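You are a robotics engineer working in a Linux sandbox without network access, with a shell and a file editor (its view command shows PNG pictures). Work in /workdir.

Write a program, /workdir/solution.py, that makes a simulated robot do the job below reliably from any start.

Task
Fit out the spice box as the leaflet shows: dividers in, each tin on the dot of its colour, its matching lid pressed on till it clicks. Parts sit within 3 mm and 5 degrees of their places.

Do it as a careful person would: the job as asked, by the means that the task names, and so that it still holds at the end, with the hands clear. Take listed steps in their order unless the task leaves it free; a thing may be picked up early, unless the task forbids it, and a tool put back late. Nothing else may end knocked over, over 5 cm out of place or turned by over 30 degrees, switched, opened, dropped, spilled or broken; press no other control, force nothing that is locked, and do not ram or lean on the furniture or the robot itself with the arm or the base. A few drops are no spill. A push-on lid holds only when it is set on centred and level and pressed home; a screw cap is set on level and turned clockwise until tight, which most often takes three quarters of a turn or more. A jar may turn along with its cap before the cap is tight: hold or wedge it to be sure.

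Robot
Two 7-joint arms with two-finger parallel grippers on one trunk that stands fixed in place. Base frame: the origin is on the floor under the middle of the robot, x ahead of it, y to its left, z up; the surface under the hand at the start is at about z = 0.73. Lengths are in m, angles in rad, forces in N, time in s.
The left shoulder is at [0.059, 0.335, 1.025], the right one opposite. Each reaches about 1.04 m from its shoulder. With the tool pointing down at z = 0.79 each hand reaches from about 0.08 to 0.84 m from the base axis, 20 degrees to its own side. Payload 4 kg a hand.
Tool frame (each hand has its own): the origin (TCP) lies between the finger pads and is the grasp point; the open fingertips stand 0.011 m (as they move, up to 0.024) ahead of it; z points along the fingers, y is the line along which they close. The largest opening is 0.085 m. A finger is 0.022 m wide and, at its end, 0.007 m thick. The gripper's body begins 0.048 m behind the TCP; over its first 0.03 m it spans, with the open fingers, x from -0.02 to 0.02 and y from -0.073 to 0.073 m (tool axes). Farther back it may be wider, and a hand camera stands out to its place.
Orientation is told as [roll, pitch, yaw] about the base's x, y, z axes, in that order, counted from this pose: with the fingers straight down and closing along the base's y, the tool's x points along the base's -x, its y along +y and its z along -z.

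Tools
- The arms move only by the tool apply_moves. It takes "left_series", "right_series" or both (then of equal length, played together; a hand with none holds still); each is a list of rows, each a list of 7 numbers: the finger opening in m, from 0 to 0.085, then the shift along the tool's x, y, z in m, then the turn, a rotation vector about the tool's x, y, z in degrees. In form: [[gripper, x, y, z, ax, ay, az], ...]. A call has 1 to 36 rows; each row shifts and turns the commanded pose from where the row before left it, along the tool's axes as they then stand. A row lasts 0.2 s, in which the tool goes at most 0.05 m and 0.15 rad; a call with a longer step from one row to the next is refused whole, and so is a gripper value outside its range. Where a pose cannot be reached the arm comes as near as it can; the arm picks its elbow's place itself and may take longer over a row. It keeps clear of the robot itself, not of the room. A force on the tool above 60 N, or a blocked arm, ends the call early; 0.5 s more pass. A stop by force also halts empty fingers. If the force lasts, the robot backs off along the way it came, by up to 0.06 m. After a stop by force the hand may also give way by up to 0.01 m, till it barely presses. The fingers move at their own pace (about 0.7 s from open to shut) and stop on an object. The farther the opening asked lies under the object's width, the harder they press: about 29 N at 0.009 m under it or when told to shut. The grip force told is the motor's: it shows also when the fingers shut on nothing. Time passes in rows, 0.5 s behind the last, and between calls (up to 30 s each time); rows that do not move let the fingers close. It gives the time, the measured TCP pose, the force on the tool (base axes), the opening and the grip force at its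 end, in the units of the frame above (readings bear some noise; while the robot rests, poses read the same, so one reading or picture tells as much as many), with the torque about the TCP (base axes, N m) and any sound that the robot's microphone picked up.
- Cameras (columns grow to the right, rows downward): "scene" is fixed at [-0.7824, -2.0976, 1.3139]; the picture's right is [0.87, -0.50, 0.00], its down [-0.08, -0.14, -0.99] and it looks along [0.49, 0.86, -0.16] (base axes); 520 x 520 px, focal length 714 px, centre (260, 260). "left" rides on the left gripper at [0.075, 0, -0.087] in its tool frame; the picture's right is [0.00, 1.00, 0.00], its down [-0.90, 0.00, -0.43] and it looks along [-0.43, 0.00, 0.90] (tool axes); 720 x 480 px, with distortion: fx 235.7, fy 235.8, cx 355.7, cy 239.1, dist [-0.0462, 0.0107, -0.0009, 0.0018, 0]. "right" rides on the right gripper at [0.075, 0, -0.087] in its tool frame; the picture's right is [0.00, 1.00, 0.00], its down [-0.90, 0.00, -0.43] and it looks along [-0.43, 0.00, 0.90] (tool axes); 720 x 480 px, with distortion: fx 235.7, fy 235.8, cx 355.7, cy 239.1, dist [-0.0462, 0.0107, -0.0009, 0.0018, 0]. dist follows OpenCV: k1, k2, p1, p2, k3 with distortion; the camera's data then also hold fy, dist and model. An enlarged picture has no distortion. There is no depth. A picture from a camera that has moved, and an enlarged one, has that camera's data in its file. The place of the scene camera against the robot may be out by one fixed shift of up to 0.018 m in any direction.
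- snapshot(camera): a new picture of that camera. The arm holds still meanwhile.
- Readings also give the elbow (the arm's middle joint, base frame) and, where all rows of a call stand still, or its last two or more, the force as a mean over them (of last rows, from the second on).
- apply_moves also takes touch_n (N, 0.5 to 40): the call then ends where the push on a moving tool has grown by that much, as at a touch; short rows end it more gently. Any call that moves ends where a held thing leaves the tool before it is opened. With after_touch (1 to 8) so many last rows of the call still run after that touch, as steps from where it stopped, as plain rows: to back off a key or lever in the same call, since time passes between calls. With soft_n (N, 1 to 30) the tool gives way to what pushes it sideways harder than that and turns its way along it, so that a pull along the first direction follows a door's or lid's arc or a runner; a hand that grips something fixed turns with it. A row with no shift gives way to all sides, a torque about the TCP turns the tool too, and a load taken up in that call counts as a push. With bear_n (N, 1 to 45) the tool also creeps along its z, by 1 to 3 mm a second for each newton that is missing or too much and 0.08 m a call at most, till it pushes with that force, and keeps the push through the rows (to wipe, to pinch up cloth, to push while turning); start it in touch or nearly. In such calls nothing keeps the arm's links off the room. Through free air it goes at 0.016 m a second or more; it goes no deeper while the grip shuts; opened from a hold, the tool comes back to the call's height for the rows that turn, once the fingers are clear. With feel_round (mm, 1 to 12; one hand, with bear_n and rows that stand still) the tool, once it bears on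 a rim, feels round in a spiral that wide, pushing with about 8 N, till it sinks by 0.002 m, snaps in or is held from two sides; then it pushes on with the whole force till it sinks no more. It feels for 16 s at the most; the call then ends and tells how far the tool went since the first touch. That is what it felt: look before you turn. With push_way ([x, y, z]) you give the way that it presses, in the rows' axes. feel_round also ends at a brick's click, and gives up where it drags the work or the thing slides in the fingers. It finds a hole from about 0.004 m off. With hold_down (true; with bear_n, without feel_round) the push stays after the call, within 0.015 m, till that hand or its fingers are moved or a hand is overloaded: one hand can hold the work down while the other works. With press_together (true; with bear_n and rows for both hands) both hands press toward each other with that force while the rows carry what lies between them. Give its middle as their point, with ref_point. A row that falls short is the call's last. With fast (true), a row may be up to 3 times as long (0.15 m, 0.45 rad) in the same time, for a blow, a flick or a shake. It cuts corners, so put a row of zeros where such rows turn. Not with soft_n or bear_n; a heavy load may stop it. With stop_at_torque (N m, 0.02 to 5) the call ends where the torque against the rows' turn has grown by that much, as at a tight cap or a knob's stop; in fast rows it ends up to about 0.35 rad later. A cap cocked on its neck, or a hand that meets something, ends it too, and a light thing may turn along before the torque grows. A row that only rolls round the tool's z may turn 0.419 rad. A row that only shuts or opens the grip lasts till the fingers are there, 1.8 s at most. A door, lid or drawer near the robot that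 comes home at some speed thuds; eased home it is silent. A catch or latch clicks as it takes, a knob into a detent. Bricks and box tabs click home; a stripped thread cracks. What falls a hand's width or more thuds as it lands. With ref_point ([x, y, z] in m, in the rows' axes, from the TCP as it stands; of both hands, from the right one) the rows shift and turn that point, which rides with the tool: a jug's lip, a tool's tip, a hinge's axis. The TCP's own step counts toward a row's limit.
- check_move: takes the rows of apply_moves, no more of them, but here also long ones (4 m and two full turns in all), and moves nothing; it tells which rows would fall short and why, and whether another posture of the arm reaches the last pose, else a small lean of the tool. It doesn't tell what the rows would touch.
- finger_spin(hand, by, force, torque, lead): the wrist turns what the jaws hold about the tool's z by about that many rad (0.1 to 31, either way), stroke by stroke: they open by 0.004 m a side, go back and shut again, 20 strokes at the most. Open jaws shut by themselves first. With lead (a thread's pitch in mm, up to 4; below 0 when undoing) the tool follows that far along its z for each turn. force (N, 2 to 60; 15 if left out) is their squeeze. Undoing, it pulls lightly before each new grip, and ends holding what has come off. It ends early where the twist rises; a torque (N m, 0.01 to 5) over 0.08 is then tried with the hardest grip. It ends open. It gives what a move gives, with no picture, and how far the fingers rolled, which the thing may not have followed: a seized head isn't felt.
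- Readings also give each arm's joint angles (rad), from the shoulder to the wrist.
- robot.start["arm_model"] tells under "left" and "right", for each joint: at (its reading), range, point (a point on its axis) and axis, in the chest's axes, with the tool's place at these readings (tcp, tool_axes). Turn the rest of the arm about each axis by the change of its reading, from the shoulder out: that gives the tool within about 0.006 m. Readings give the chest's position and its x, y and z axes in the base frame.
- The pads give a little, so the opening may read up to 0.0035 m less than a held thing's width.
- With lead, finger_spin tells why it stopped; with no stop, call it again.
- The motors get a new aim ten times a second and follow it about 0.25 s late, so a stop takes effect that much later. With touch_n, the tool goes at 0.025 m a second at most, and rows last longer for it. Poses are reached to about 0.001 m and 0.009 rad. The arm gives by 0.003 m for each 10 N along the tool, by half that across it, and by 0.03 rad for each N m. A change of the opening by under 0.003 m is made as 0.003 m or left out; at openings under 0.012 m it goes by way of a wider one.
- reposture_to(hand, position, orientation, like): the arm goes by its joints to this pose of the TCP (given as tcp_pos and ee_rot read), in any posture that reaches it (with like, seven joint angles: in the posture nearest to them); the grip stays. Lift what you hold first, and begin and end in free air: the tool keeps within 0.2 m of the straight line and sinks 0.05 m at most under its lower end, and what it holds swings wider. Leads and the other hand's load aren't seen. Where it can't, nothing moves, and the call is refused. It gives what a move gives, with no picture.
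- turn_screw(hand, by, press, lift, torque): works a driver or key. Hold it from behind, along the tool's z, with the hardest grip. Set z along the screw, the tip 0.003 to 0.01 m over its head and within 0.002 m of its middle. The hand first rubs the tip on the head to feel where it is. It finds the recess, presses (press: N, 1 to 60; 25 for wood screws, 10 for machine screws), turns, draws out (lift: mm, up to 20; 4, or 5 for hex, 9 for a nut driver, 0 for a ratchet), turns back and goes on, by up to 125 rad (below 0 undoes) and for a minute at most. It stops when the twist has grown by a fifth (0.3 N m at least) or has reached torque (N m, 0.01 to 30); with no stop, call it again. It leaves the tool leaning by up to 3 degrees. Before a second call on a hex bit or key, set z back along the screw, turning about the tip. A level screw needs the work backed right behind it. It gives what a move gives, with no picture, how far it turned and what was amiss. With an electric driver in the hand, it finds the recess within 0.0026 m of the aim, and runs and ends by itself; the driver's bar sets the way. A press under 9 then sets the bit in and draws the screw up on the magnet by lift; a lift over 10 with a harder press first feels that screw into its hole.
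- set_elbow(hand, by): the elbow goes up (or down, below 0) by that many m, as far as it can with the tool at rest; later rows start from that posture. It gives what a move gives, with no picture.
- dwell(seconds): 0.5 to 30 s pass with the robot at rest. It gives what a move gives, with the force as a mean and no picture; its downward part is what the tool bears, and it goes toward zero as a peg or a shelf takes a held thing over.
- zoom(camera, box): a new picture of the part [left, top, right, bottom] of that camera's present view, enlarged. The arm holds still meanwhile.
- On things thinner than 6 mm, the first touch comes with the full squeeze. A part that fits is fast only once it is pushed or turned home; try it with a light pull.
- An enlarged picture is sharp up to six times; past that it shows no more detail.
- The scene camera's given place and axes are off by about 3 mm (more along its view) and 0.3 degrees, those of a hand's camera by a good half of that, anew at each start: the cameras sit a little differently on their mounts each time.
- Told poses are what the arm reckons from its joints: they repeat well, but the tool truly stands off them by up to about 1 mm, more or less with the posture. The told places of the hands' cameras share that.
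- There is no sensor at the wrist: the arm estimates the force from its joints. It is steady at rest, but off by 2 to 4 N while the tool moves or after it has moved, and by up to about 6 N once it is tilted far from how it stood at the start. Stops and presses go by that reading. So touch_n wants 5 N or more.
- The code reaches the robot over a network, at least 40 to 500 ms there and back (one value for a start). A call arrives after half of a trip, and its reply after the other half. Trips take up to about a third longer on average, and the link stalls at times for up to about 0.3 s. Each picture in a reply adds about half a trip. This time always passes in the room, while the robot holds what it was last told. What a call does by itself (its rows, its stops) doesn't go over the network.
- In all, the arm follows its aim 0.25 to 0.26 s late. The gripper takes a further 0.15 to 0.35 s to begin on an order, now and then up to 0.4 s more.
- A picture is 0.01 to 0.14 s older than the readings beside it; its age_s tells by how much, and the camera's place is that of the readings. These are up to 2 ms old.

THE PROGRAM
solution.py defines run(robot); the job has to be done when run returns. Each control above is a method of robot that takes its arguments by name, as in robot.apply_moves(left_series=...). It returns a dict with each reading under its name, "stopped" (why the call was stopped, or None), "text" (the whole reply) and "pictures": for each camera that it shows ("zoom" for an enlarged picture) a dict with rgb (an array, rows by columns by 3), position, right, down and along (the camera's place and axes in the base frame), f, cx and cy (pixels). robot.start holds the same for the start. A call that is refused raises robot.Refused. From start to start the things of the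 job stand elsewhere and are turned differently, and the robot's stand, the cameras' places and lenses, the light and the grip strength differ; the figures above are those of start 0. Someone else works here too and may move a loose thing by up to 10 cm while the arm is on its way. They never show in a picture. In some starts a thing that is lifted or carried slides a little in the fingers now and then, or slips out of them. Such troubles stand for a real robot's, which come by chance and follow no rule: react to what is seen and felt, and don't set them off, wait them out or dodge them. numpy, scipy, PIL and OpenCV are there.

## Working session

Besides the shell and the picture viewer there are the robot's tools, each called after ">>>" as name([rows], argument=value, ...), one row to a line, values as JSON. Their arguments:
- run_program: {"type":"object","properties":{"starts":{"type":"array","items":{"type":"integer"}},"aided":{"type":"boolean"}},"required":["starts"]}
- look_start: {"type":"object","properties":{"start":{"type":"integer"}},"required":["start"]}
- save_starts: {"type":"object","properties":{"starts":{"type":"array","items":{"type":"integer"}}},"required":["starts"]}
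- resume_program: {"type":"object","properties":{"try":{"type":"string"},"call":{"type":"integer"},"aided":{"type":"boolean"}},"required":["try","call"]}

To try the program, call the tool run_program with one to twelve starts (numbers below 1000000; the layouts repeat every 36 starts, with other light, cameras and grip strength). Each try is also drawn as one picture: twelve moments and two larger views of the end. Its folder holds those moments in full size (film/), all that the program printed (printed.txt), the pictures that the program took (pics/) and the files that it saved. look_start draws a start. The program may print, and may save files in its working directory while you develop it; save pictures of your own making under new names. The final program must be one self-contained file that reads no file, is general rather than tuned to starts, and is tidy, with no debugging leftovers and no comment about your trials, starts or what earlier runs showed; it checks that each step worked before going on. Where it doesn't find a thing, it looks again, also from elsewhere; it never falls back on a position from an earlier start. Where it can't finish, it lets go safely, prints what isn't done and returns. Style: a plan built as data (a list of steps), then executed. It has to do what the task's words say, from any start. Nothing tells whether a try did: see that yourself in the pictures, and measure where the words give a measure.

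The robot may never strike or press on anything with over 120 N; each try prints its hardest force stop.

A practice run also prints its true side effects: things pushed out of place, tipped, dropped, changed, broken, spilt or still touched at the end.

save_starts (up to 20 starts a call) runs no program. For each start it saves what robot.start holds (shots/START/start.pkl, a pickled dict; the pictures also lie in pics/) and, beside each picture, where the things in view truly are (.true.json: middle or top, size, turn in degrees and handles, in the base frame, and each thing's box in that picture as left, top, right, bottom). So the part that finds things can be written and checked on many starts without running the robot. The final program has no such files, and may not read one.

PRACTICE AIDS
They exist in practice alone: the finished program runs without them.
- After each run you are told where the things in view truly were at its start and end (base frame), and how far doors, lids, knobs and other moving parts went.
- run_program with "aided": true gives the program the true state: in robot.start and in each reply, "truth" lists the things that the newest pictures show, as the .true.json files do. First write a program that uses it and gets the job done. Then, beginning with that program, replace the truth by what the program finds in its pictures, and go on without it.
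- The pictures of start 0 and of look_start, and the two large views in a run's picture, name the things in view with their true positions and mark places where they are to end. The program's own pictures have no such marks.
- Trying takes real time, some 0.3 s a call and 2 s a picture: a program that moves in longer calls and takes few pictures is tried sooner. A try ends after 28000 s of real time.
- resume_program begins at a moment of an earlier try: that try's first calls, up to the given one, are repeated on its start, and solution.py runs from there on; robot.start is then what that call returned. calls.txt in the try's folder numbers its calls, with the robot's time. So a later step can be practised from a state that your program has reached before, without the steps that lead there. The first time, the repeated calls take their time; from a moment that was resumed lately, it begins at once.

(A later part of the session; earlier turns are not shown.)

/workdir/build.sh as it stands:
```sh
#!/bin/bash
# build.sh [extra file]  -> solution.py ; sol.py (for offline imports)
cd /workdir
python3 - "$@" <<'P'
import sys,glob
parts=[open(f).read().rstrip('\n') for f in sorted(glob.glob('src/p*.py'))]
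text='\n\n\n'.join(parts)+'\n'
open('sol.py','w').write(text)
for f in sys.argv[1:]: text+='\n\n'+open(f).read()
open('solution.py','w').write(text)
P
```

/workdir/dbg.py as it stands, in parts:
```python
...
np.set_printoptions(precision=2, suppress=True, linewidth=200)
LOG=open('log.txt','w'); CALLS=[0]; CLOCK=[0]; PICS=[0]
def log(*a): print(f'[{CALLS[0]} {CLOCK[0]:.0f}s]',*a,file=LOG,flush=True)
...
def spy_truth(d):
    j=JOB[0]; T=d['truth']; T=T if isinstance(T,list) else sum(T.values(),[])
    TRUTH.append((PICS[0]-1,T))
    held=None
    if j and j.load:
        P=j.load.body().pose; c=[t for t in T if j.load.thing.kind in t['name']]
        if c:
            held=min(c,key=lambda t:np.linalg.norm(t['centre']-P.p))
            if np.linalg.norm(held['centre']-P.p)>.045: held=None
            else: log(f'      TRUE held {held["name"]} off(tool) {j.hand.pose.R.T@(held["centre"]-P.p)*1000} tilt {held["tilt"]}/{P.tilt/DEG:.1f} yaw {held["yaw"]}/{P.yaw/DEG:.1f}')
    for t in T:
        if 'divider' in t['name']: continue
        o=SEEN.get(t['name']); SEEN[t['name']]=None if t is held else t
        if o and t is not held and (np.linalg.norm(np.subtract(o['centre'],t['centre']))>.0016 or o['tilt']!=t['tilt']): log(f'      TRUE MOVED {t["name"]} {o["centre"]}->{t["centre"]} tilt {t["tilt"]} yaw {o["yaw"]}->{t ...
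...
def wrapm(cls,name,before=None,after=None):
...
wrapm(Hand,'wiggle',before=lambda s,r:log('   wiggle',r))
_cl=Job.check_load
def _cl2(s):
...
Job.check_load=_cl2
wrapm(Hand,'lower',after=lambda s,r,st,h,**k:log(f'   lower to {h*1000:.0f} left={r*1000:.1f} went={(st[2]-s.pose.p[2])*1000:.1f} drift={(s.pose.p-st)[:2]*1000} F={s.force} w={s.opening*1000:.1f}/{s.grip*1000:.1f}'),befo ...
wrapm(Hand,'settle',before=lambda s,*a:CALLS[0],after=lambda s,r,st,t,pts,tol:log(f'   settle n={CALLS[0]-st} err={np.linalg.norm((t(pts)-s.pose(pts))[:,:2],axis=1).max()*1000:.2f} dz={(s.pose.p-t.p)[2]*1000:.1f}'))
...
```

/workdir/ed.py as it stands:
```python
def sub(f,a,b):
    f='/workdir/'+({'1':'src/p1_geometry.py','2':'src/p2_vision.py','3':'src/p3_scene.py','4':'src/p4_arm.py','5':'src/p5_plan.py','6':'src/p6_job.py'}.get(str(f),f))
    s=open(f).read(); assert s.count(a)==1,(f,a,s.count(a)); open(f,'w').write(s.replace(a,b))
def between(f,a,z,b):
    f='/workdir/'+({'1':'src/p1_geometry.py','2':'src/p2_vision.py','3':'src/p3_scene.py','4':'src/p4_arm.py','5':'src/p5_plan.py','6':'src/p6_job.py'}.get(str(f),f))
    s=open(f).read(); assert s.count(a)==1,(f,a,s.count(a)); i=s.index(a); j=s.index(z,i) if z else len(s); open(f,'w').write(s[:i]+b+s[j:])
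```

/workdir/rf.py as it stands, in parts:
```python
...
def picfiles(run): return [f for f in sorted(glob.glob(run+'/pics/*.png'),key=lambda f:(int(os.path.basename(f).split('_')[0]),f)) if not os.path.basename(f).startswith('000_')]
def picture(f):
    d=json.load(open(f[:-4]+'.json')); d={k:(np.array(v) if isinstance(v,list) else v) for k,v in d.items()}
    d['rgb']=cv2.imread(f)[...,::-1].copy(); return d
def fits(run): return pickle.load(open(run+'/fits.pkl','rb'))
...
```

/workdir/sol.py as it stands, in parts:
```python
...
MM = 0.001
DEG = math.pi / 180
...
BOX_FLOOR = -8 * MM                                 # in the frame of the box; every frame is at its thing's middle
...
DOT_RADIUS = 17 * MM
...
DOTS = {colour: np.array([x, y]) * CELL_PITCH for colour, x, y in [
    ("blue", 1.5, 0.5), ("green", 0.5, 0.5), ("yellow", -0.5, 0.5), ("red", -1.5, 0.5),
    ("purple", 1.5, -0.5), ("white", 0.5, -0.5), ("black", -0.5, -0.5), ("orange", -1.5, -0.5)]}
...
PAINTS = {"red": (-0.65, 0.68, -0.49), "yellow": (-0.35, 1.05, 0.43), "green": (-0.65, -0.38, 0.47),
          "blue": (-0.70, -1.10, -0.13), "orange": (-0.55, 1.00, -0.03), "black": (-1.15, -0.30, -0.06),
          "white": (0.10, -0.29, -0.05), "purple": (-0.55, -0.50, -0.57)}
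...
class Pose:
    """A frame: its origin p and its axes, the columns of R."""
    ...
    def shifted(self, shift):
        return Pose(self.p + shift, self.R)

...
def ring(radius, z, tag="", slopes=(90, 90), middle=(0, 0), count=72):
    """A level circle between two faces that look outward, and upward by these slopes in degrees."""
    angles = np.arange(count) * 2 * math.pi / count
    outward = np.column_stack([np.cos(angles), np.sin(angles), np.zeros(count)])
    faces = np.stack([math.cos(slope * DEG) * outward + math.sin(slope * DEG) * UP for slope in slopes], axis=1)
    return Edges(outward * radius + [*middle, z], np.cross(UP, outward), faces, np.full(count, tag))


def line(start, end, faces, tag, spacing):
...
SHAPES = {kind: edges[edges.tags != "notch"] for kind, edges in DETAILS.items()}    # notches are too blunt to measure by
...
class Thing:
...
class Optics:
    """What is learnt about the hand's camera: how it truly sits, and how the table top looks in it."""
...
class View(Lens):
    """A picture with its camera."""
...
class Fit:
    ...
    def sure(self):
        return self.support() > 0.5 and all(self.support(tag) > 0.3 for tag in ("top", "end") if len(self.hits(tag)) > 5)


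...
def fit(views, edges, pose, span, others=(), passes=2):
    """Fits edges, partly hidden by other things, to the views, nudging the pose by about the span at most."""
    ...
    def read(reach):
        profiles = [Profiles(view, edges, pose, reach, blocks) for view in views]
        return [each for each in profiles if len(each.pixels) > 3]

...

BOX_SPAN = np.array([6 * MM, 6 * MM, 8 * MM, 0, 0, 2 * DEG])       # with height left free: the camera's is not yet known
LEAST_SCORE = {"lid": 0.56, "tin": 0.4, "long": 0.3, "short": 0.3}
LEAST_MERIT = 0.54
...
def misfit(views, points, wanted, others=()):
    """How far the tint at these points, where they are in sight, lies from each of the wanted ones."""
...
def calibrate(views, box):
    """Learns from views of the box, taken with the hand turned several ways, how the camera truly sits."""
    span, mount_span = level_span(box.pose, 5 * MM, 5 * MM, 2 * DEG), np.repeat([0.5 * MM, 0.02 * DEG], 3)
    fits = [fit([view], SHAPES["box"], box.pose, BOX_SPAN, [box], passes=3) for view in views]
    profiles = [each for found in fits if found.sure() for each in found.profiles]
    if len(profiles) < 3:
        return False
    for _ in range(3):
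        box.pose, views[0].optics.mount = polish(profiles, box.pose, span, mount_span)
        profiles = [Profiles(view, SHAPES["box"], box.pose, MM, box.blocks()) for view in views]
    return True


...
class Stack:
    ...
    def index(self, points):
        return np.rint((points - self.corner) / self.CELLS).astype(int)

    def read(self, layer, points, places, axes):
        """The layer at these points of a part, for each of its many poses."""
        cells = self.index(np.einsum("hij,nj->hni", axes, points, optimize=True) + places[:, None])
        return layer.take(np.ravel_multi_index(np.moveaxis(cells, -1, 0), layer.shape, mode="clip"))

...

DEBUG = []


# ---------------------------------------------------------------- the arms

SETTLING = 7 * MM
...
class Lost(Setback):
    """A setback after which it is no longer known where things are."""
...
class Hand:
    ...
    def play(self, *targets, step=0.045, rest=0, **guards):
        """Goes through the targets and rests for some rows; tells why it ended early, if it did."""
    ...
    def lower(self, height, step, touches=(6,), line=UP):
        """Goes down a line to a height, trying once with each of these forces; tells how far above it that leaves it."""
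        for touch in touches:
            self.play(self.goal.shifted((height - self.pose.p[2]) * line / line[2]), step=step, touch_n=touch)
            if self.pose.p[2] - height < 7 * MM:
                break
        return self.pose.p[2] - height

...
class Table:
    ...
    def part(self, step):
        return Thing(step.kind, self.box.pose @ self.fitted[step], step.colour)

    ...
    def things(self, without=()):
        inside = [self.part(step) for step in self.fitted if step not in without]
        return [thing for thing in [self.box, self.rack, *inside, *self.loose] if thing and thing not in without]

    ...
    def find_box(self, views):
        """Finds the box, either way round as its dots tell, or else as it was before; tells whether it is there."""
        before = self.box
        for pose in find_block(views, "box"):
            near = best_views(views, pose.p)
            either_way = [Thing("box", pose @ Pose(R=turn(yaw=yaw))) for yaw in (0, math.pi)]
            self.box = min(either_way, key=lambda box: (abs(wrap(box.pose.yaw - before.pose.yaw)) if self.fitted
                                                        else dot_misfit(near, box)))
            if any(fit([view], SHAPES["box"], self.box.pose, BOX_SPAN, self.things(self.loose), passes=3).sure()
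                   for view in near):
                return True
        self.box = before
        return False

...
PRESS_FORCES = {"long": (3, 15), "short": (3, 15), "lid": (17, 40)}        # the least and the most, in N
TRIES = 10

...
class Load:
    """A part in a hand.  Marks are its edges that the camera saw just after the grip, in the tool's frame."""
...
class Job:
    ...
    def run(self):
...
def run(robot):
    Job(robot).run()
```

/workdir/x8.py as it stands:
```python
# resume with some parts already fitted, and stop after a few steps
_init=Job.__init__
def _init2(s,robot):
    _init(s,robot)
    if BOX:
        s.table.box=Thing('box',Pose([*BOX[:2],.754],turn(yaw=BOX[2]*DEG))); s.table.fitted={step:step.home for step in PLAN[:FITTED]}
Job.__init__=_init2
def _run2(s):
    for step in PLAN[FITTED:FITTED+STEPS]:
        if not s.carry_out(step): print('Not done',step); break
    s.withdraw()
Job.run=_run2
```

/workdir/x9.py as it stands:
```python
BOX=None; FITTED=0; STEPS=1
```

```bash
cd /workdir; grep -v "cand\|   fit \|  [a-z]*l(" runs/034_start23/log.txt | awk '/TRUE held/{if(p++>0)next} !/TRUE held/{p=0} {print}' | cut -c1-190 | head -90
```

```text
[2 0s] survey from pic 2
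[32 168s]       TRUE MOVED long pillar [0.631, -0.11, 0.765]->[0.631, -0.23, 0.765] tilt 0 yaw -90.0->-90.0
[34 175s]       TRUE MOVED long pillar [0.631, -0.23, 0.765]->[0.631, -0.11, 0.765] tilt 0 yaw -90.0->-90.0
[40 188s] found False 19 box [566.42 333.27 754.  ] rpy[  0.    0.  -92.3] mount [ 1.56  0.04 -3.75] rpy[-0.07 -0.1  -0.05] table [5.11 0.33 0.07]
[70 253s] found False 18 box [566.61 333.32 754.  ] rpy[  0.     0.   -92.27] mount [ 1.56  0.04 -3.75] rpy[-0.07 -0.1  -0.05] table [5.13 0.32 0.07]
[78 302s]    inspected long divider [661.1  360.73 755.59] 0.07 -> [652.99 353.99 742.95] tilt 50 ['0.68'] pic 39
[87 358s]    inspected blue tin [651.23 639.9  758.65] 0.07 -> [651.21 639.58 759.  ] tilt 0 ['0.81'] pic 43
[87 358s] == long divider
[87 358s]    PUSH long divider [652.99 353.99 742.95] tilt 50
[91 385s]    settle n=2 err=0.31 dz=5.6
[92 389s]    lower to 760 left=-1.1 went=61.7 drift=[-0.1  0.1] F=[-0.8  1.2  1.1] w=0.0/0.0
[94 394s] SETBACK Lost the long divider had to be pushed free
[96 398s] survey from pic 44
[124 438s]       TRUE MOVED long pillar [0.631, -0.11, 0.765]->[0.631, -0.23, 0.765] tilt 0 yaw -90.0->-90.0
[126 441s]       TRUE MOVED long pillar [0.631, -0.23, 0.765]->[0.631, -0.11, 0.765] tilt 0 yaw -90.0->-90.0
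[126 441s]       TRUE MOVED long pillar [0.631, -0.11, 0.765]->[0.631, -0.23, 0.765] tilt 0 yaw -90.0->-90.0
[126 441s] found False 19 box [566.44 333.35 754.  ] rpy[  0.     0.   -92.33] mount [ 1.56  0.04 -3.75] rpy[-0.07 -0.1  -0.05] table [5.1  0.33 0.07]
[132 483s]       TRUE MOVED long pillar [0.631, -0.23, 0.765]->[0.631, -0.11, 0.765] tilt 0 yaw -90.0->-90.0
[156 515s] found False 18 box [566.72 333.42 754.  ] rpy[  0.     0.   -92.27] mount [ 1.56  0.04 -3.75] rpy[-0.07 -0.1  -0.05] table [5.13 0.32 0.07]
[173 598s]    inspected long divider [652.64 405.33 742.8 ] 0.07 -> [652.8  405.28 743.26] tilt 51 ['0.67', '0.68'] pic 81
[173 598s]    inspected long divider [652.97 403.99 742.95] 0.16 -> [652.8  405.28 743.26] tilt 51 [] pic 81
[191 675s]    inspected blue tin [651.19 639.52 758.11] 0.07 -> [651.14 639.61 759.  ] tilt 0 ['0.59', '0.81'] pic 89
[191 675s]    inspected blue tin [651.21 639.58 759.  ] 0.16 -> [651.14 639.61 759.  ] tilt 0 [] pic 89
[191 675s] == long divider
[192 675s]    choice left 36 cost 1.7 at [544.86 516.06 769.47] ang [169.76   0.     0.  ] open 24 [-0.52  0.97 -0.22  0.7   0.18  1.49  2.08]
[195 692s]    settle n=1 err=0.91 dz=7.4
[196 695s]    lower to 769 left=-0.4 went=62.8 drift=[ 0.4 -0.3] F=[-2.8  0.3  2.3] w=24.4/24.0
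[198 698s]    grip -4 -> 8.0
[199 698s]       TRUE held short divider off(tool) [-3.03 -0.18  0.01] tilt 0/0.2 yaw -10.0/169.7
[201 701s]    park short divider
[202 701s]    choice left 2 cost 0.8 at [460.15 688.22 770.2 ] ang [157.5    0.    -0.29] open 16 [-0.29  0.67  0.13  1.5  -0.09  0.99  0.62]
[203 704s]    NEWS apply_moves ['heard: thud']
[204 705s]    NEWS apply_moves ['stopped in row 1 (left hand): the held thing left the tool; the commanded pose is now the measured one']
[205 711s]    lower to 790 left=0.8 went=129.8 drift=[-1.2 -0.6] F=[-1.5 -0.9  1.6] w=0.0/0.0
[207 715s]    lower to 765 left=20.9 went=4.9 drift=[0.8 0.6] F=[-1.7 -0.6  0.4] w=0.0/0.0
[207 715s] SETBACK Lost the short divider has slipped out of the fingers
[210 721s] survey from pic 93
[236 758s]       TRUE MOVED long pillar [0.631, -0.11, 0.765]->[0.631, -0.23, 0.765] tilt 0 yaw -90.0->-90.0
[238 761s]       TRUE MOVED long pillar [0.631, -0.23, 0.765]->[0.631, -0.11, 0.765] tilt 0 yaw -90.0->-90.0
[238 761s]       TRUE MOVED long pillar [0.631, -0.11, 0.765]->[0.631, -0.23, 0.765] tilt 0 yaw -90.0->-90.0
[240 764s]       TRUE MOVED long pillar [0.631, -0.23, 0.765]->[0.631, -0.11, 0.765] tilt 0 yaw -90.0->-90.0
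[240 764s]       TRUE MOVED long pillar [0.631, -0.11, 0.765]->[0.631, -0.23, 0.765] tilt 0 yaw -90.0->-90.0
[240 764s]       TRUE MOVED short pillar [0.631, -0.17, 0.755]->[0.631, -0.29, 0.755] tilt 0 yaw -90.0->-90.0
[240 764s] found False 19 box [566.39 333.46 754.  ] rpy[  0.     0.   -92.32] mount [ 1.56  0.04 -3.75] rpy[-0.07 -0.1  -0.05] table [5.11 0.33 0.07]
[242 798s]       TRUE MOVED long pillar [0.631, -0.23, 0.765]->[0.631, -0.11, 0.765] tilt 0 yaw -90.0->-90.0
[246 803s]       TRUE MOVED short pillar [0.631, -0.29, 0.755]->[0.631, -0.17, 0.755] tilt 0 yaw -90.0->-90.0
[270 835s] found False 19 box [566.6 333.5 754. ] rpy[  0.     0.   -92.28] mount [ 1.56  0.04 -3.75] rpy[-0.07 -0.1  -0.05] table [5.13 0.32 0.07]
[287 917s]    inspected long divider [652.75 405.21 742.45] 0.07 -> [652.66 405.28 742.91] tilt 51 ['0.65', '0.69'] pic 130
[287 917s]    inspected long divider [652.8  405.28 743.26] 0.16 -> [652.66 405.28 742.91] tilt 51 [] pic 130
[296 951s]    inspected short divider [485.12 680.55 746.  ] 0.07 -> [485.61 680.29 746.  ] tilt 0 ['0.72'] pic 134
[296 951s] == long divider
[296 951s]    PUSH long divider [652.66 405.28 742.91] tilt 51
[297 951s]    choice left 60 cost 91.8 at [634.74 485.3  764.92] ang [-90.07  39.31   0.  ] open 39 [-0.71  0.64 -0.09  1.37  0.05  1.14  2.1 ]
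[302 979s]    settle n=2 err=0.69 dz=4.4
[303 983s]    lower to 765 left=0.2 went=59.2 drift=[48.5 -0.4] F=[-4.2  4.5  1.2] w=39.1/39.0
[305 986s]    grip 20 -> 20.5
[306 988s]    grip 39 -> 39.1
[306 988s] SETBACK Lost the fingers did not close on the long divider
[308 992s] survey from pic 137
[334 1028s]       TRUE MOVED long pillar [0.631, -0.11, 0.765]->[0.631, -0.23, 0.765] tilt 0 yaw -90.0->-90.0
[334 1028s]       TRUE MOVED short pillar [0.631, -0.17, 0.755]->[0.631, -0.29, 0.755] tilt 0 yaw -90.0->-90.0
[336 1030s]       TRUE MOVED long pillar [0.631, -0.23, 0.765]->[0.631, -0.11, 0.765] tilt 0 yaw -90.0->-90.0
[336 1030s]       TRUE MOVED short pillar [0.631, -0.29, 0.755]->[0.631, -0.17, 0.755] tilt 0 yaw -90.0->-90.0
[336 1030s]       TRUE MOVED long pillar [0.631, -0.11, 0.765]->[0.631, -0.23, 0.765] tilt 0 yaw -90.0->-90.0
[338 1033s]       TRUE MOVED long pillar [0.631, -0.23, 0.765]->[0.631, -0.11, 0.765] tilt 0 yaw -90.0->-90.0
[338 1033s]       TRUE MOVED long pillar [0.631, -0.11, 0.765]->[0.631, -0.23, 0.765] tilt 0 yaw -90.0->-90.0
[338 1033s]       TRUE MOVED short pillar [0.631, -0.17, 0.755]->[0.631, -0.29, 0.755] tilt 0 yaw -90.0->-90.0
[338 1033s] found False 19 box [566.3  333.48 754.  ] rpy[  0.     0.   -92.34] mount [ 1.56  0.04 -3.75] rpy[-0.07 -0.1  -0.05] table [5.09 0.33 0.07]
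[340 1068s]       TRUE MOVED long pillar [0.631, -0.23, 0.765]->[0.631, -0.11, 0.765] tilt 0 yaw -90.0->-90.0
[344 1073s]       TRUE MOVED short pillar [0.631, -0.29, 0.755]->[0.631, -0.17, 0.755] tilt 0 yaw -90.0->-90.0
[344 1073s]       TRUE MOVED long pillar [0.631, -0.11, 0.765]->[0.631, -0.23, 0.765] tilt 0 yaw -90.0->-90.0
[346 1076s]       TRUE MOVED long pillar [0.631, -0.23, 0.765]->[0.631, -0.11, 0.765] tilt 0 yaw -90.0->-90.0
[368 1106s] found False 19 box [566.52 333.52 754.  ] rpy[  0.     0.   -92.29] mount [ 1.56  0.04 -3.75] rpy[-0.07 -0.1  -0.05] table [5.12 0.32 0.07]
[385 1187s]    inspected long divider [653.09 405.25 742.77] 0.07 -> [652.89 405.37 742.76] tilt 51 ['0.67', '0.70'] pic 174
[385 1187s]    inspected long divider [651.71 406.31 742.91] 0.16 -> [652.89 405.37 742.76] tilt 51 [] pic 174
[385 1187s] == long divider
[385 1187s]    PUSH long divider [652.89 405.37 742.76] tilt 51
[386 1187s]    choice left 60 cost 93.8 at [635.26 485.43 764.91] ang [ 89.8  -38.98   0.  ] open 39 [-0.18  0.76 -0.17  1.15  0.13  1.25  2.05]
[391 1213s]    settle n=3 err=0.80 dz=4.1
[392 1217s]    lower to 765 left=-1.1 went=60.2 drift=[48.7 -0.1] F=[-4.7  3.   1.2] w=39.1/39.0
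[394 1219s]    grip 20 -> 32.0
[396 1222s]    park long divider
[396 1222s]    hand_over long divider
[399 1227s]    NEWS apply_moves ['heard: thud', 'stopped in row 12 (left hand): the held thing left the tool; the commanded pose is now the measured one']
[399 1227s] SETBACK Setback stopped in row 12 (left hand): the held thing left the tool; the commanded pose is now the measured one
[402 1231s] survey from pic 177
[428 1272s]       TRUE MOVED long pillar [0.631, -0.11, 0.765]->[0.631, -0.23, 0.765] tilt 0 yaw -90.0->-90.0
[428 1272s]       TRUE MOVED short pillar [0.631, -0.17, 0.755]->[0.631, -0.29, 0.755] tilt 0 yaw -90.0->-90.0
[430 1274s]       TRUE MOVED long pillar [0.631, -0.23, 0.765]->[0.631, -0.11, 0.765] tilt 0 yaw -90.0->-90.0
[430 1274s]       TRUE MOVED short pillar [0.631, -0.29, 0.755]->[0.631, -0.17, 0.755] tilt 0 yaw -90.0->-90.0
```

```bash
cd /workdir; python3 - <<'E'
from ed import *
sub(4,'''            self.play(self.goal.shifted((height - self.pose.p[2]) * line / line[2]), step=step, touch_n=touch)
            if self.pose''','''            why = self.play(self.goal.shifted((height - self.pose.p[2]) * line / line[2]), step=step, touch_n=touch)
            if why and "left the tool" in why:
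                raise Lost(why)
            if self.pose''')
sub(6,'TRIES = 10','TRIES = 14')
sub('dbg.py',"if 'divider' in t['name']: continue","if not t['name'].endswith(('tin','lid','box','rack')): continue")
E
echo "BOX=(.555,.315,-88); FITTED=13; STEPS=1" > x9.py; ./build.sh dbg.py x8.py x9.py
```

```text
(no output)
```

>>> resume_program(try="029_start31", call=838, aided=true)

```text
start 31: the program ran to its end; ended at 1879 s after 382 calls; force stops 0; side effects: none; picture: runs/035_start31/film.png
truly, at the start (base frame, m): spice box middle [0.555, 0.315, 0.754], turned -88.0 degrees; long divider middle [0.669, 0.291, 0.754], turned -90.0 degrees; short divider middle [0.628, 0.49, 0.746], turned 10.0 degrees; short divider middle [0.708, 0.216, 0.754], turned -90.0 degrees; short divider middle [0.749, 0.29, 0.754], turned -90.0 degrees; red tin middle [0.618, 0.584, 0.759], turned 146.0 degrees; yellow tin middle [0.447, 0.666, 0.759], turned -114.0 degrees; green tin middle [0.815, 0.592, 0.759], turned 29.0 degrees; blue tin middle [0.518, 0.515, 0.759], turned -23.0 degrees; orange tin middle [0.308, 0.443, 0.759], turned -96.0 degrees; black tin middle [0.427, 0.599, 0.759], turned -81.0 degrees; white tin middle [0.725, 0.583, 0.759], turned 111.0 degrees; purple tin middle [0.593, 0.698, 0.759], turned 69.0 degrees; red lid middle [0.312, 0.129, 0.737], turned 89.0 degrees; yellow lid middle [0.469, 0.105, 0.737], turned 150.0 degrees; green lid middle [0.421, 0.37, 0.737], turned 38.0 degrees
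truly, at the end (base frame, m): spice box middle [0.555, 0.315, 0.754], turned -88.0 degrees; long divider middle [0.555, 0.315, 0.762], turned -88.0 degrees; short divider middle [0.554, 0.373, 0.762], turned 2.0 degrees; short divider middle [0.557, 0.257, 0.762], turned 2.0 degrees; short divider middle [0.555, 0.314, 0.762], turned 2.0 degrees; yellow tin middle [0.584, 0.345, 0.775], turned -106.0 degrees; green tin middle [0.586, 0.286, 0.775], turned 29.0 degrees; blue tin middle [0.588, 0.228, 0.775], turned -35.0 degrees; orange tin middle [0.525, 0.401, 0.775], turned -79.0 degrees; black tin middle [0.526, 0.343, 0.775], turned -64.0 degrees; white tin middle [0.528, 0.284, 0.775], turned -130.0 degrees; purple tin middle [0.53, 0.227, 0.775], turned 22.0 degrees; red lid middle [0.312, 0.129, 0.737], turned 89.0 degrees; yellow lid middle [0.469, 0.105, 0.737], turned 150.0 degrees; green lid middle [0.586, 0.286, 0.801], turned 31.0 degrees; blue lid middle [0.588, 0.228, 0.801], turned 152.0 degrees
green lid: the box is nowhere in sight
green lid: the box is nowhere in sight
green lid: the box is nowhere in sight
```

```bash
cd /workdir; grep -v "cand\|  [a-z]*l(" runs/035_start31/log.txt | awk '/TRUE held/{if(p++>0)next} !/TRUE held/{p=0} {print}' | cut -c1-170 | head -60
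```

```text
[2 0s] survey from pic 2
[32 1333s]    fit <genexpr> box pic16 d=[-0.8   0.12 -2.83] r=[0.   0.   0.55] sup=0.83 top=0.91 end=0.00 n=12
[40 1350s]    fit calibrate box pic20 d=[-4.85  0.16 -2.  ] r=[0.   0.   0.64] sup=0.36 top=0.65 end=0.13 n=293
[40 1350s]    fit calibrate box pic20 d=[ 0.45  1.56 -1.67] r=[0.  0.  0.5] sup=0.56 top=0.91 end=0.54 n=546
[40 1350s]    fit calibrate box pic20 d=[ 4.68  1.19 -2.01] r=[0.   0.   0.52] sup=0.44 top=0.79 end=0.14 n=304
[40 1350s]    fit calibrate box pic20 d=[ 1.24  1.71 -1.23] r=[0.   0.   0.48] sup=0.49 top=0.80 end=0.54 n=523
[70 1383s]    fit <genexpr> box pic35 d=[-0.27 -0.69 -1.3 ] r=[0.   0.   0.98] sup=0.72 top=0.70 end=0.80 n=195
[78 1401s]    fit calibrate box pic39 d=[ 1.22 -1.36 -2.3 ] r=[0.   0.   0.48] sup=0.48 top=0.45 end=0.00 n=136
[78 1401s]    fit calibrate box pic39 d=[-0.08 -0.37 -1.38] r=[0.   0.   0.49] sup=0.59 top=0.93 end=0.68 n=592
[78 1401s]    fit calibrate box pic39 d=[ 2.37 -0.47 -1.98] r=[0.   0.   0.37] sup=0.32 top=0.57 end=0.30 n=310
[78 1401s]    fit calibrate box pic39 d=[ 1.17 -0.27 -1.9 ] r=[0.   0.   0.49] sup=0.34 top=0.78 end=0.31 n=359
[78 1401s] SETBACK Lost the box is nowhere in sight
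[80 1404s] survey from pic 40
[110 1438s]    fit <genexpr> box pic54 d=[-2.05 -0.29 -6.65] r=[0.   0.   0.45] sup=0.45 top=0.50 end=0.00 n=11
[110 1438s]    fit <genexpr> box pic54 d=[-0.83  1.39 -2.2 ] r=[0.   0.   0.43] sup=0.00 top=0.00 end=0.00 n=0
[110 1438s]    fit <genexpr> box pic54 d=[ 0.42 -0.69 -2.33] r=[0.   0.   0.54] sup=0.91 top=0.88 end=1.00 n=23
[118 1455s]    fit calibrate box pic58 d=[ 3.49  0.23 -1.92] r=[0.   0.   0.41] sup=0.39 top=0.70 end=0.17 n=309
[118 1455s]    fit calibrate box pic58 d=[ 0.14  1.48 -1.46] r=[0.   0.   0.56] sup=0.59 top=0.93 end=0.66 n=592
[118 1455s]    fit calibrate box pic58 d=[ 1.95  0.51 -3.17] r=[0.   0.   0.32] sup=0.49 top=0.71 end=0.25 n=41
[118 1455s]    fit calibrate box pic58 d=[ 0.78  1.69 -1.51] r=[0.   0.   0.51] sup=0.49 top=0.86 end=0.57 n=505
[148 1487s]    fit <genexpr> box pic73 d=[ 0.05 -0.68 -2.56] r=[0.   0.   0.44] sup=0.56 top=0.55 end=0.60 n=21
[156 1506s]    fit calibrate box pic77 d=[ 0.42 -1.18 -2.86] r=[0.   0.   0.37] sup=0.38 top=0.47 end=0.24 n=47
[156 1506s]    fit calibrate box pic77 d=[ 0.17 -0.49 -1.27] r=[0.   0.   0.48] sup=0.58 top=0.93 end=0.69 n=592
[156 1506s]    fit calibrate box pic77 d=[ 3.34 -0.39 -1.69] r=[0.   0.   0.67] sup=0.46 top=0.76 end=0.20 n=363
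[156 1506s]    fit calibrate box pic77 d=[ 0.38 -0.13 -2.3 ] r=[0.   0.   0.49] sup=0.40 top=0.79 end=0.33 n=212
[156 1506s] SETBACK Lost the box is nowhere in sight
[158 1509s] survey from pic 78
[188 1543s]    fit <genexpr> box pic92 d=[-0.53 -0.55 -6.31] r=[ 0.    0.   -0.05] sup=0.00 top=0.00 end=0.00 n=0
[188 1543s]    fit <genexpr> box pic92 d=[ 1.13 -3.4  -6.3 ] r=[ 0.    0.   -0.08] sup=0.65 top=0.71 end=0.37 n=67
[196 1560s]    fit calibrate box pic96 d=[ 0.67 -0.08 -2.29] r=[0.   0.   0.55] sup=0.44 top=0.63 end=0.00 n=160
[196 1560s]    fit calibrate box pic96 d=[-0.4   1.43 -1.4 ] r=[0.  0.  0.5] sup=0.53 top=0.92 end=0.40 n=592
[196 1560s]    fit calibrate box pic96 d=[ 4.92  1.16 -1.37] r=[0.   0.   0.44] sup=0.50 top=0.80 end=0.14 n=411
[196 1560s]    fit calibrate box pic96 d=[ 0.76  1.7  -1.38] r=[0.   0.   0.45] sup=0.50 top=0.88 end=0.59 n=521
[226 1592s]    fit <genexpr> box pic111 d=[ 0.01 -0.53 -1.17] r=[0.   0.   1.02] sup=0.77 top=0.75 end=0.82 n=196
[234 1611s]    fit calibrate box pic115 d=[-0.63 -1.96 -2.14] r=[0.   0.   0.55] sup=0.39 top=0.65 end=0.26 n=263
[234 1611s]    fit calibrate box pic115 d=[ 0.23 -0.44 -1.4 ] r=[0.   0.   0.51] sup=0.58 top=0.91 end=0.66 n=592
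[234 1611s]    fit calibrate box pic115 d=[ 0.77 -0.6  -2.49] r=[ 0.    0.   -1.18] sup=0.33 top=0.45 end=0.16 n=49
[234 1611s]    fit calibrate box pic115 d=[ 1.13 -0.19 -2.09] r=[0.   0.   0.41] sup=0.33 top=0.72 end=0.30 n=355
[234 1611s] SETBACK Lost the box is nowhere in sight
[236 1614s] survey from pic 116
[266 1648s]    fit <genexpr> box pic130 d=[-0.4   0.05 -3.02] r=[0.  0.  0.5] sup=0.83 top=0.91 end=0.00 n=12
[274 1665s]    fit calibrate box pic134 d=[ 1.11  0.01 -1.99] r=[0.   0.   0.45] sup=0.35 top=0.67 end=0.00 n=290
[274 1665s]    fit calibrate box pic134 d=[-0.07  1.3  -2.33] r=[0.   0.   0.55] sup=0.47 top=0.90 end=0.29 n=236
[274 1665s]    fit calibrate box pic134 d=[ 0.84  0.73 -2.56] r=[0.   0.   0.57] sup=0.51 top=0.79 end=0.15 n=45
[274 1665s]    fit calibrate box pic134 d=[ 0.91  1.45 -1.92] r=[0.   0.   0.49] sup=0.37 top=0.80 end=0.20 n=365
[304 1697s]    fit <genexpr> box pic149 d=[-0.28 -0.48 -1.74] r=[0.   0.   0.95] sup=0.73 top=0.72 end=0.83 n=132
[312 1716s]    fit calibrate box pic153 d=[ 1.01 -1.29 -2.56] r=[0.   0.   0.39] sup=0.51 top=0.52 end=0.00 n=31
[312 1716s]    fit calibrate box pic153 d=[ 0.25 -0.45 -1.35] r=[0.   0.   0.42] sup=0.58 top=0.88 end=0.69 n=592
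[312 1716s]    fit calibrate box pic153 d=[ 1.53 -0.02 -2.52] r=[ 0.    0.   -0.83] sup=0.33 top=0.45 end=0.15 n=50
[312 1716s]    fit calibrate box pic153 d=[ 0.64 -0.29 -1.5 ] r=[0.   0.   0.42] sup=0.50 top=0.90 end=0.55 n=508
[312 1716s] found False 6 box [554.9  313.79 754.  ] rpy[  0.     0.   -87.97] mount [ 0.65  1.38 -1.82] rpy[-0.03 -0.01 -0.01] table [4.97 0.44 0.06]
[320 1764s]    inspected green lid [467.03 369.63 754.21] 0.07 -> [466.78 369.03 754.32] tilt 90 ['0.60'] pic 157
[320 1764s] == green lid
[321 1764s]    choice left 32 cost 58.4 at [458.8  373.18 770.03] ang [152.52  -0.     0.  ] open 52 [-0.13  0.35 -0.11  1.86  0.04  0.93  2.09]
[323 1778s]    fit locate tin pic158 d=[ 0.61 -0.45  0.  ] r=[0.   0.   0.73] sup=1.00 top=0.99 end=0.00 n=114
[324 1779s]    settle n=1 err=0.95 dz=3.9
[325 1782s]    lower to 770 left=0.4 went=58.5 drift=[0.6 0.1] F=[-1.7  0.9  0. ] w=52.0/52.2
[326 1782s]       TRUE MOVED green lid [0.467, 0.37, 0.754]->[0.466, 0.367, 0.754] tilt 90 yaw 64.0->63.0
[326 1782s]    fit locate tin pic159 d=[ 2.91 -0.42  0.  ] r=[ 0.    0.   -0.13] sup=0.99 top=1.00 end=0.00 n=96
[327 1784s]    grip 36 -> 47.6
```

```bash
cd /workdir; cat > t38.py <<'E'
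from rf import *
import multiprocessing as mp
def one(run):
    F=[f for f in fits(run) if f['who'] in('calibrate','<listcomp>') and f['kind']=='box'][:4]
    if len(F)<4: return run+' -'
    last=F[0]['pic']; files=picfiles(run); s=run[5:]; ref=None
    for d in ((0,0,0),(0,0,4),(0,0,-4),(3,-3,3),(-3,3,-3)):
        o=Optics(Pose(),F[0]['table']); V=[]
        for f in files[last-3:last+1]:
            p=picture(f); p['position']=p['position']+np.column_stack([p['right'],p['down'],p['along']])@d*MM; V.append(View(p,.085,o))
        box=Thing('box',Pose(*F[0]['pose'])); ok=calibrate(V,box); m=o.mount.p/MM+d
        if ref is None: ref=m; s+=f' {ok} {m}'
        else: s+=f' | {np.abs(m-ref).max():.2f}' if ok else ' | FAIL'
    return s
with mp.Pool(2) as p: print('\n'.join(p.map(one,sorted(glob.glob('runs/02[679]_*')),1)))
E
./build.sh; python3 t38.py > /tmp/before.txt; python3 - <<'E'
from ed import *
sub(3,'''    fits = [fit([view], SHAPES["box"], box.pose, BOX_SPAN, [box], passes=3) for view in views]
''','''    fits = [fit([view], BOX_RIM, box.pose, BOX_SPAN, passes=3) for view in views]
''')
sub(3,'''BOX_SPAN = np.array([6 * MM, 6 * MM, 8 * MM, 0, 0, 2 * DEG])       # with height left free: the camera's is not yet known
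''','''BOX_RIM = SHAPES["box"][SHAPES["box"].tags != "dot"]
BOX_SPAN = np.array([8 * MM, 8 * MM, 9 * MM, 0, 0, 2 * DEG])    # with height left free: the camera's is not yet known
''')
sub(5,'''            if any(fit([view], SHAPES["box"], self.box.pose, BOX_SPAN, self.things(self.loose), passes=3).sure()
                   for view in near):
''','''            inside = [self.part(step) for step in self.fitted]
            if any(fit([view], BOX_RIM, self.box.pose, BOX_SPAN, inside, passes=3).sure() for view in near):
''')
E
./build.sh; python3 t38.py > /tmp/after.txt; paste -d'\n' /tmp/before.txt /tmp/after.txt
```

```text
multiprocessing.pool.RemoteTraceback: 
"""
Traceback (most recent call last):
  File "/workdir/t38.py", line 4, in one
    F=[f for f in fits(run) if f['who'] in('calibrate','<listcomp>') and f['kind']=='box'][:4]
                  ~~~~^^^^^
  File "/workdir/rf.py", line 12, in fits
    def fits(run): return pickle.load(open(run+'/fits.pkl','rb'))
                                      ~~~~^^^^^^^^^^^^^^^^^^^^^^
FileNotFoundError: [Errno 2] No such file or directory: 'runs/027_start24/fits.pkl'
"""

The above exception was the direct cause of the following exception:

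Traceback (most recent call last):
  File "/workdir/t38.py", line 15, in <module>
    with mp.Pool(2) as p: print('\n'.join(p.map(one,sorted(glob.glob('runs/02[679]_*')),1)))
                                          ~~~~~^^^^^^^^^^^^^^^^^^^^^^^^^^^^^^^^^^^^^^^^^^^
FileNotFoundError: [Errno 2] No such file or directory: 'runs/027_start24/fits.pkl'
multiprocessing.pool.RemoteTraceback: 
"""
Traceback (most recent call last):
  File "/workdir/t38.py", line 4, in one
    F=[f for f in fits(run) if f['who'] in('calibrate','<listcomp>') and f['kind']=='box'][:4]
                  ~~~~^^^^^
  File "/workdir/rf.py", line 12, in fits
    def fits(run): return pickle.load(open(run+'/fits.pkl','rb'))
                                      ~~~~^^^^^^^^^^^^^^^^^^^^^^
FileNotFoundError: [Errno 2] No such file or directory: 'runs/027_start24/fits.pkl'
"""

The above exception was the direct cause of the following exception:

Traceback (most recent call last):
  File "/workdir/t38.py", line 15, in <module>
    with mp.Pool(2) as p: print('\n'.join(p.map(one,sorted(glob.glob('runs/02[679]_*')),1)))
                                          ~~~~~^^^^^^^^^^^^^^^^^^^^^^^^^^^^^^^^^^^^^^^^^^^
FileNotFoundError: [Errno 2] No such file or directory: 'runs/027_start24/fits.pkl'
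```

```bash
cd /workdir; sed -i "s#sorted(glob.glob('runs/02\[679\]_\*'))#sorted(os.path.dirname(f) for f in glob.glob('runs/02[679]_*/fits.pkl'))#" t38.py; python3 t38.py > /tmp/after.txt 2>&1; cat src_v4/p*.py > sol.py; python3 t38.py > /tmp/before.txt 2>&1; ./build.sh; paste /tmp/before.txt <(cut -d' ' -f2- /tmp/after.txt) | sed 's/  */ /g' | cut -c1-170 | tail -18
```

```text
026_start14 True [-2.46 -0.13 -2.68] | 0.02 | 0.02 | 0.05 | 0.05	True [-2.46 -0.13 -2.68] | 0.02 | 0.02 | 0.05 | 0.05
026_start15 True [ 0.18 0.75 -2.09] | 0.02 | 0.02 | 0.04 | 0.04	True [ 0.18 0.75 -2.09] | 0.02 | 0.02 | 0.04 | 0.04
026_start18 True [-0.12 -1.42 -0.78] | 0.02 | 0.02 | 0.04 | 0.04	True [-0.12 -1.42 -0.78] | 0.02 | 0.02 | 0.04 | 0.04
026_start3 True [ 3.07 1.04 -3.91] | 0.02 | 0.02 | 0.04 | 0.04	True [ 3.07 1.04 -3.91] | 0.02 | 0.02 | 0.04 | 0.04
026_start7 True [ 0.13 1.12 -2.36] | 0.04 | 0.07 | 0.08 | 0.05	True [ 0.12 1.06 -2.38] | 0.02 | 0.02 | 0.05 | 0.05
026_start9 True [-0.39 1.08 -3.25] | 0.03 | 0.03 | 0.47 | 0.04	True [-0.39 1.08 -3.25] | 0.03 | 0.02 | 0.04 | 0.04
027_start17 True [ 0.39 -0.49 -3.47] | 0.02 | 0.02 | 0.04 | 0.04	True [ 0.39 -0.49 -3.47] | 0.02 | 0.02 | 0.04 | 0.04
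027_start19 True [ 0.37 1.3 -0.37] | 0.03 | 0.02 | 0.04 | 0.04	True [ 0.37 1.3 -0.37] | 0.02 | 0.03 | 0.04 | 0.04
027_start20 True [ 1.32 1.46 -1.44] | 0.02 | 0.03 | 0.04 | 0.04	True [ 1.32 1.46 -1.44] | 0.02 | 0.03 | 0.04 | 0.04
027_start21 True [-2.26 1.92 -2.23] | 0.02 | 0.02 | 0.03 | 0.03	True [-2.26 1.92 -2.23] | 0.02 | 0.02 | 0.03 | 0.03
027_start26 True [ 0.77 0.31 -1.85] | 0.02 | 0.02 | 0.04 | 0.04	True [ 0.77 0.31 -1.85] | 0.02 | 0.02 | 0.04 | 0.04
029_start24 True [ 1.3 4.04 -2.39] | 0.08 | 0.03 | 0.04 | 0.04	True [ 1.29 4.04 -2.39] | 0.03 | 0.03 | 0.04 | 0.04
029_start29 True [-0.44 1.52 -2.9 ] | 0.02 | 0.03 | 0.04 | 0.04	True [-0.44 1.53 -2.9 ] | 0.02 | 0.03 | 0.04 | 0.04
029_start30 True [ 1.85 1.44 -5.07] | 0.04 | 0.02 | 0.04 | 0.04	True [ 1.85 1.44 -5.07] | 0.02 | 0.02 | 0.04 | 0.04
029_start31 True [ 0.9 1.06 -1.76] | 0.03 | 0.03 | 0.04 | 0.04	True [ 0.9 1.06 -1.76] | 0.03 | 0.03 | 0.04 | 0.04
029_start32 True [-1.98 1.47 0.81] | 0.02 | 0.02 | 0.04 | 0.03	True [-1.98 1.47 0.81] | 0.02 | 0.02 | 0.04 | 0.03
029_start33 True [-0.32 1.59 0.06] | 3.44 | 0.02 | 0.04 | 0.04	True [-0.32 1.59 0.06] | 0.02 | 0.02 | 0.04 | 0.04
```

```bash
cd /workdir; python3 - <<'E'
import re,glob
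for f in glob.glob('src/p*.py'):
    s=open(f).read()
    s=re.sub(r'\n +DEBUG\.append\(.*','',s).replace('\n\n\nDEBUG = []\n','\n')
    open(f,'w').write(s)
s=open('dbg.py').read()
s=s.replace("LOG=open(","DEBUG=[]\nLOG=open(")
i=s.index('_cl=Job.check_load'); j=s.index("wrapm(Hand,'lower'")
s=s[:i]+'''_sag=Load.sag
def _sag2(s,v):
    r=_sag(s,v)
    if r: log(f'   sag {r*1000:.1f}')
    return r
Load.sag=_sag2
_ft=find_tumbled
def find_tumbled(*a):
    r=_ft(*a); DEBUG.extend((t.kind,t.pose.p,w) for w,t in r[:1]); return r
_dm=dot_misfit
def dot_misfit(views,box):
    spot=ring(DOT_RADIUS/2,BOX_FLOOR,count=8).points; P=list(PAINTS.values())
    log('   dots',sum(list(PAINTS)[np.argmin(misfit(views,box.pose(spot+[*d,0]),P,[box]))]==c for c,d in DOTS.items()),f'{_dm(views,box):.2f}')
    return _dm(views,box)
'''+s[j:]
open('dbg.py','w').write(s)
E
grep -n DEBUG src/*; awk 'length>120{print FILENAME":"FNR": "$0}' src/p*.py | sed 's#src/p\(.\)_[a-z]*.py#\1#'; python3 -m pyflakes --version; python3 -m pycodestyle --version
```

```text
1:216:     top, foot = (joined([ring(x * share, way * z, "", (90 * way,) * 2, count=8) for share in (0.3, 0.6)]) for way in (1, -1))
1:241: SHAPES = {kind: edges[edges.tags != "notch"] for kind, edges in DETAILS.items()}    # notches are too blunt to measure by
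1:304:         return [floor] + [Block(self.pose @ Pose(sign * axis * (half - BOX_WALL / 2)), np.where(axis, BOX_WALL / 2, half))
2:161:         return self.support() > 0.5 and all(self.support(tag) > 0.3 for tag in ("top", "end") if len(self.hits(tag)) > 5)
2:180:         tries = np.clip(np.vstack([best, np.repeat(best, 40, 0) + random.normal(0, spread / 2, (800, len(free)))]), -1, 1)
3:22:     return sorted((view for view in views if view.sees(point)), key=lambda view: np.linalg.norm(view.eye - point))[:count]
3:56:             trust = view.sees(points) * np.clip(1.2 - np.linalg.norm((points - view.eye)[..., :2], axis=-1) / reach, 0, 1)
3:66:         np.add.at(kernel, tuple(np.rint(part / self.CELL).astype(int) + size for part in (spots.real, spots.imag)), weights)
3:106:     span = level_span(pose, shift, 1.5 * shift if kind in DIVIDERS else shift, 0 if kind in ROUND else shift / SIZES[kind][0])
3:137:     return dict(zip(DOTS, 0.6 * misfit(views, label, paints, [thing, *others]) + 0.4 * misfit(views, face, spices, others)))
3:175:         for score, top in Chart(views, TABLE_Z + foot + tall).rectangles(length, height + thickness - tall, WOOD, 3 + 2 * count):
3:177:             if score < LEAST_SCORE[kind] or in_rack(pose.p, others) != bool(foot) or overlaps(Thing(kind, pose), others):
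3:216:         off_tints.append(mismatch(each.view.tint(patch.points), wanted[thing.colour])[in_sight(each.view, patch, others)])
3:224:     fits = [fit(views, SHAPES[thing.kind], thing.pose @ Pose(R=turn(roll)), span, others, passes=3) for roll in (0, math.pi)]
3:247:         self.edges[[0, -1]] = self.edges[:, [0, -1]] = 0                            # the border stands for all beyond it
3:274:         return np.column_stack(cells) * self.CELLS + self.corner - np.einsum("hij,hj->hi", axes, edges.points[chosen]), axes
3:289:             tint = np.sum(self.read(self.off_tint, patch.points, places, axes) * upward, axis=1) / (upward.sum(1) + 0.01)
3:307:             steps = self.random.normal(0, spread, (120, len(places), 6)) * (self.random.uniform(size=(120, len(places), 6)) < 0.5)
3:324:     """Poses in which a part may lie in an area, any way up and on top of anything, with their merits; the best first."""
3:355:         points = np.stack([grid(self.AREA, self.CELL, TABLE_Z + (level + 0.5) * self.CELL) for level in range(24)], axis=2)
4:16:     return Rotation.from_rotvec([0, 0, spin]).as_matrix() @ Rotation.from_rotvec([roll, pitch, 0]).as_matrix() @ TOOL_DOWN
4:48:             reply[f"{self.side}_{name}"] for name in ("tcp_pos", "ee_rot", "gripper_width", "wrist_force", "joint angles"))
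4:90:         return [drawn_in(self.goal), drawn_in(target), target] if turning and (leans(self.goal) or leans(target)) else [target]
4:145:         """Goes down a line to a height, trying once with each of these forces; tells how far above it that leaves it."""
5:37: GRIP_ALONG_TUMBLED = {"long": (29, 44, 14, 58, 72, 80, 87, 95, 104), "short": (30, 38, 46, 50, 54, 15), "tin": (14, 3, 22),
5:40: CROWDED, HEMMED_IN = 70, 90                         # costs of a grasp from which neighbours, or the part, are moved first
5:80:     """Frames at the middle of a part for jaws that close along y, with z upward; and the half sizes of its contact in each."""
5:113:         if all(block.gap(pose(hand_outline(other))).min() > 5 * MM for pose, one, other in pairs for block in hand_blocks(one)):
5:198:         """The pads on the top of a part, the fingertips clear of what it rests on; None if too little is left to grip."""
5:213:         """An upright part is gripped with the least lean that the reach allows; a tumbled one so that it can be righted."""
5:274:             for quarter, aside, depth in itertools.product(range(4), np.arange(-15, 16, 3) * MM, np.arange(5, 22, 4) * MM):
5:279:                 if tip[2] > TABLE_Z + 2 * MM and hand.reaches(above(start), above(end)) and thing.body.gap(swept).min() < -MM:
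5:280:                     cost = trouble + self.crowding(swept, blocks) + (abs(aside) - depth) / MM + hand.wrist_turn(start) ** 2
5:292:             gaps = np.min([block.gap(spine) for block in blocks] + [self.box.body.gap(spine), self.clutter.gap(spine)], axis=(0, 2))
5:295:             places += [(cost, Pose(point, turn(yaw=yaw))) for cost, point, gap in zip(costs, points, gaps) if gap > 0.02]
6:3: REST = {"left": Pose([0.40, 0.48, 1.02], tool_axes(-150 * DEG)), "right": Pose([0.30, -0.42, 1.08], tool_axes(-90 * DEG))}
6:186:         return next((grasp for grasp in grasps[:8] if hand.can_follow(*hand.way_to(above(grasp.tool)), grasp.tool)), None)
6:251:         """Poses of the left hand, and of the right in the load's frame, in which they can pass it; the easiest first."""
6:256:             axes, _ = Rotation.align_vectors([(0, 1, 0), -UP], [unit(pointing - UP), pointing + UP + 1e-6], [math.inf, 1])
6:261:                 if max(giving.R[2, 2], taking.R[2, 2]) < 0.15 and hand.reaches(giving) and helper.reaches(taking, drawn_back(taking)):
6:295:         grasps = [Grasp(0.3 * abs(hand.stance(tool)[3] - hand.stance(hand.goal)[3]), tool, load.width, load.width + RELEASE)
6:325:         hand.lower(tool.p[2] + 0.02, step=5 * MM, touches=(6, 15, 15))       # firmly: that levels a part that hangs askew
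6:336:         """Stands the load upright where the left hand can take it afresh; or else lays it where there is room to grip it."""
python3.13: No module named pyflakes
python3.13: No module named pycodestyle
```

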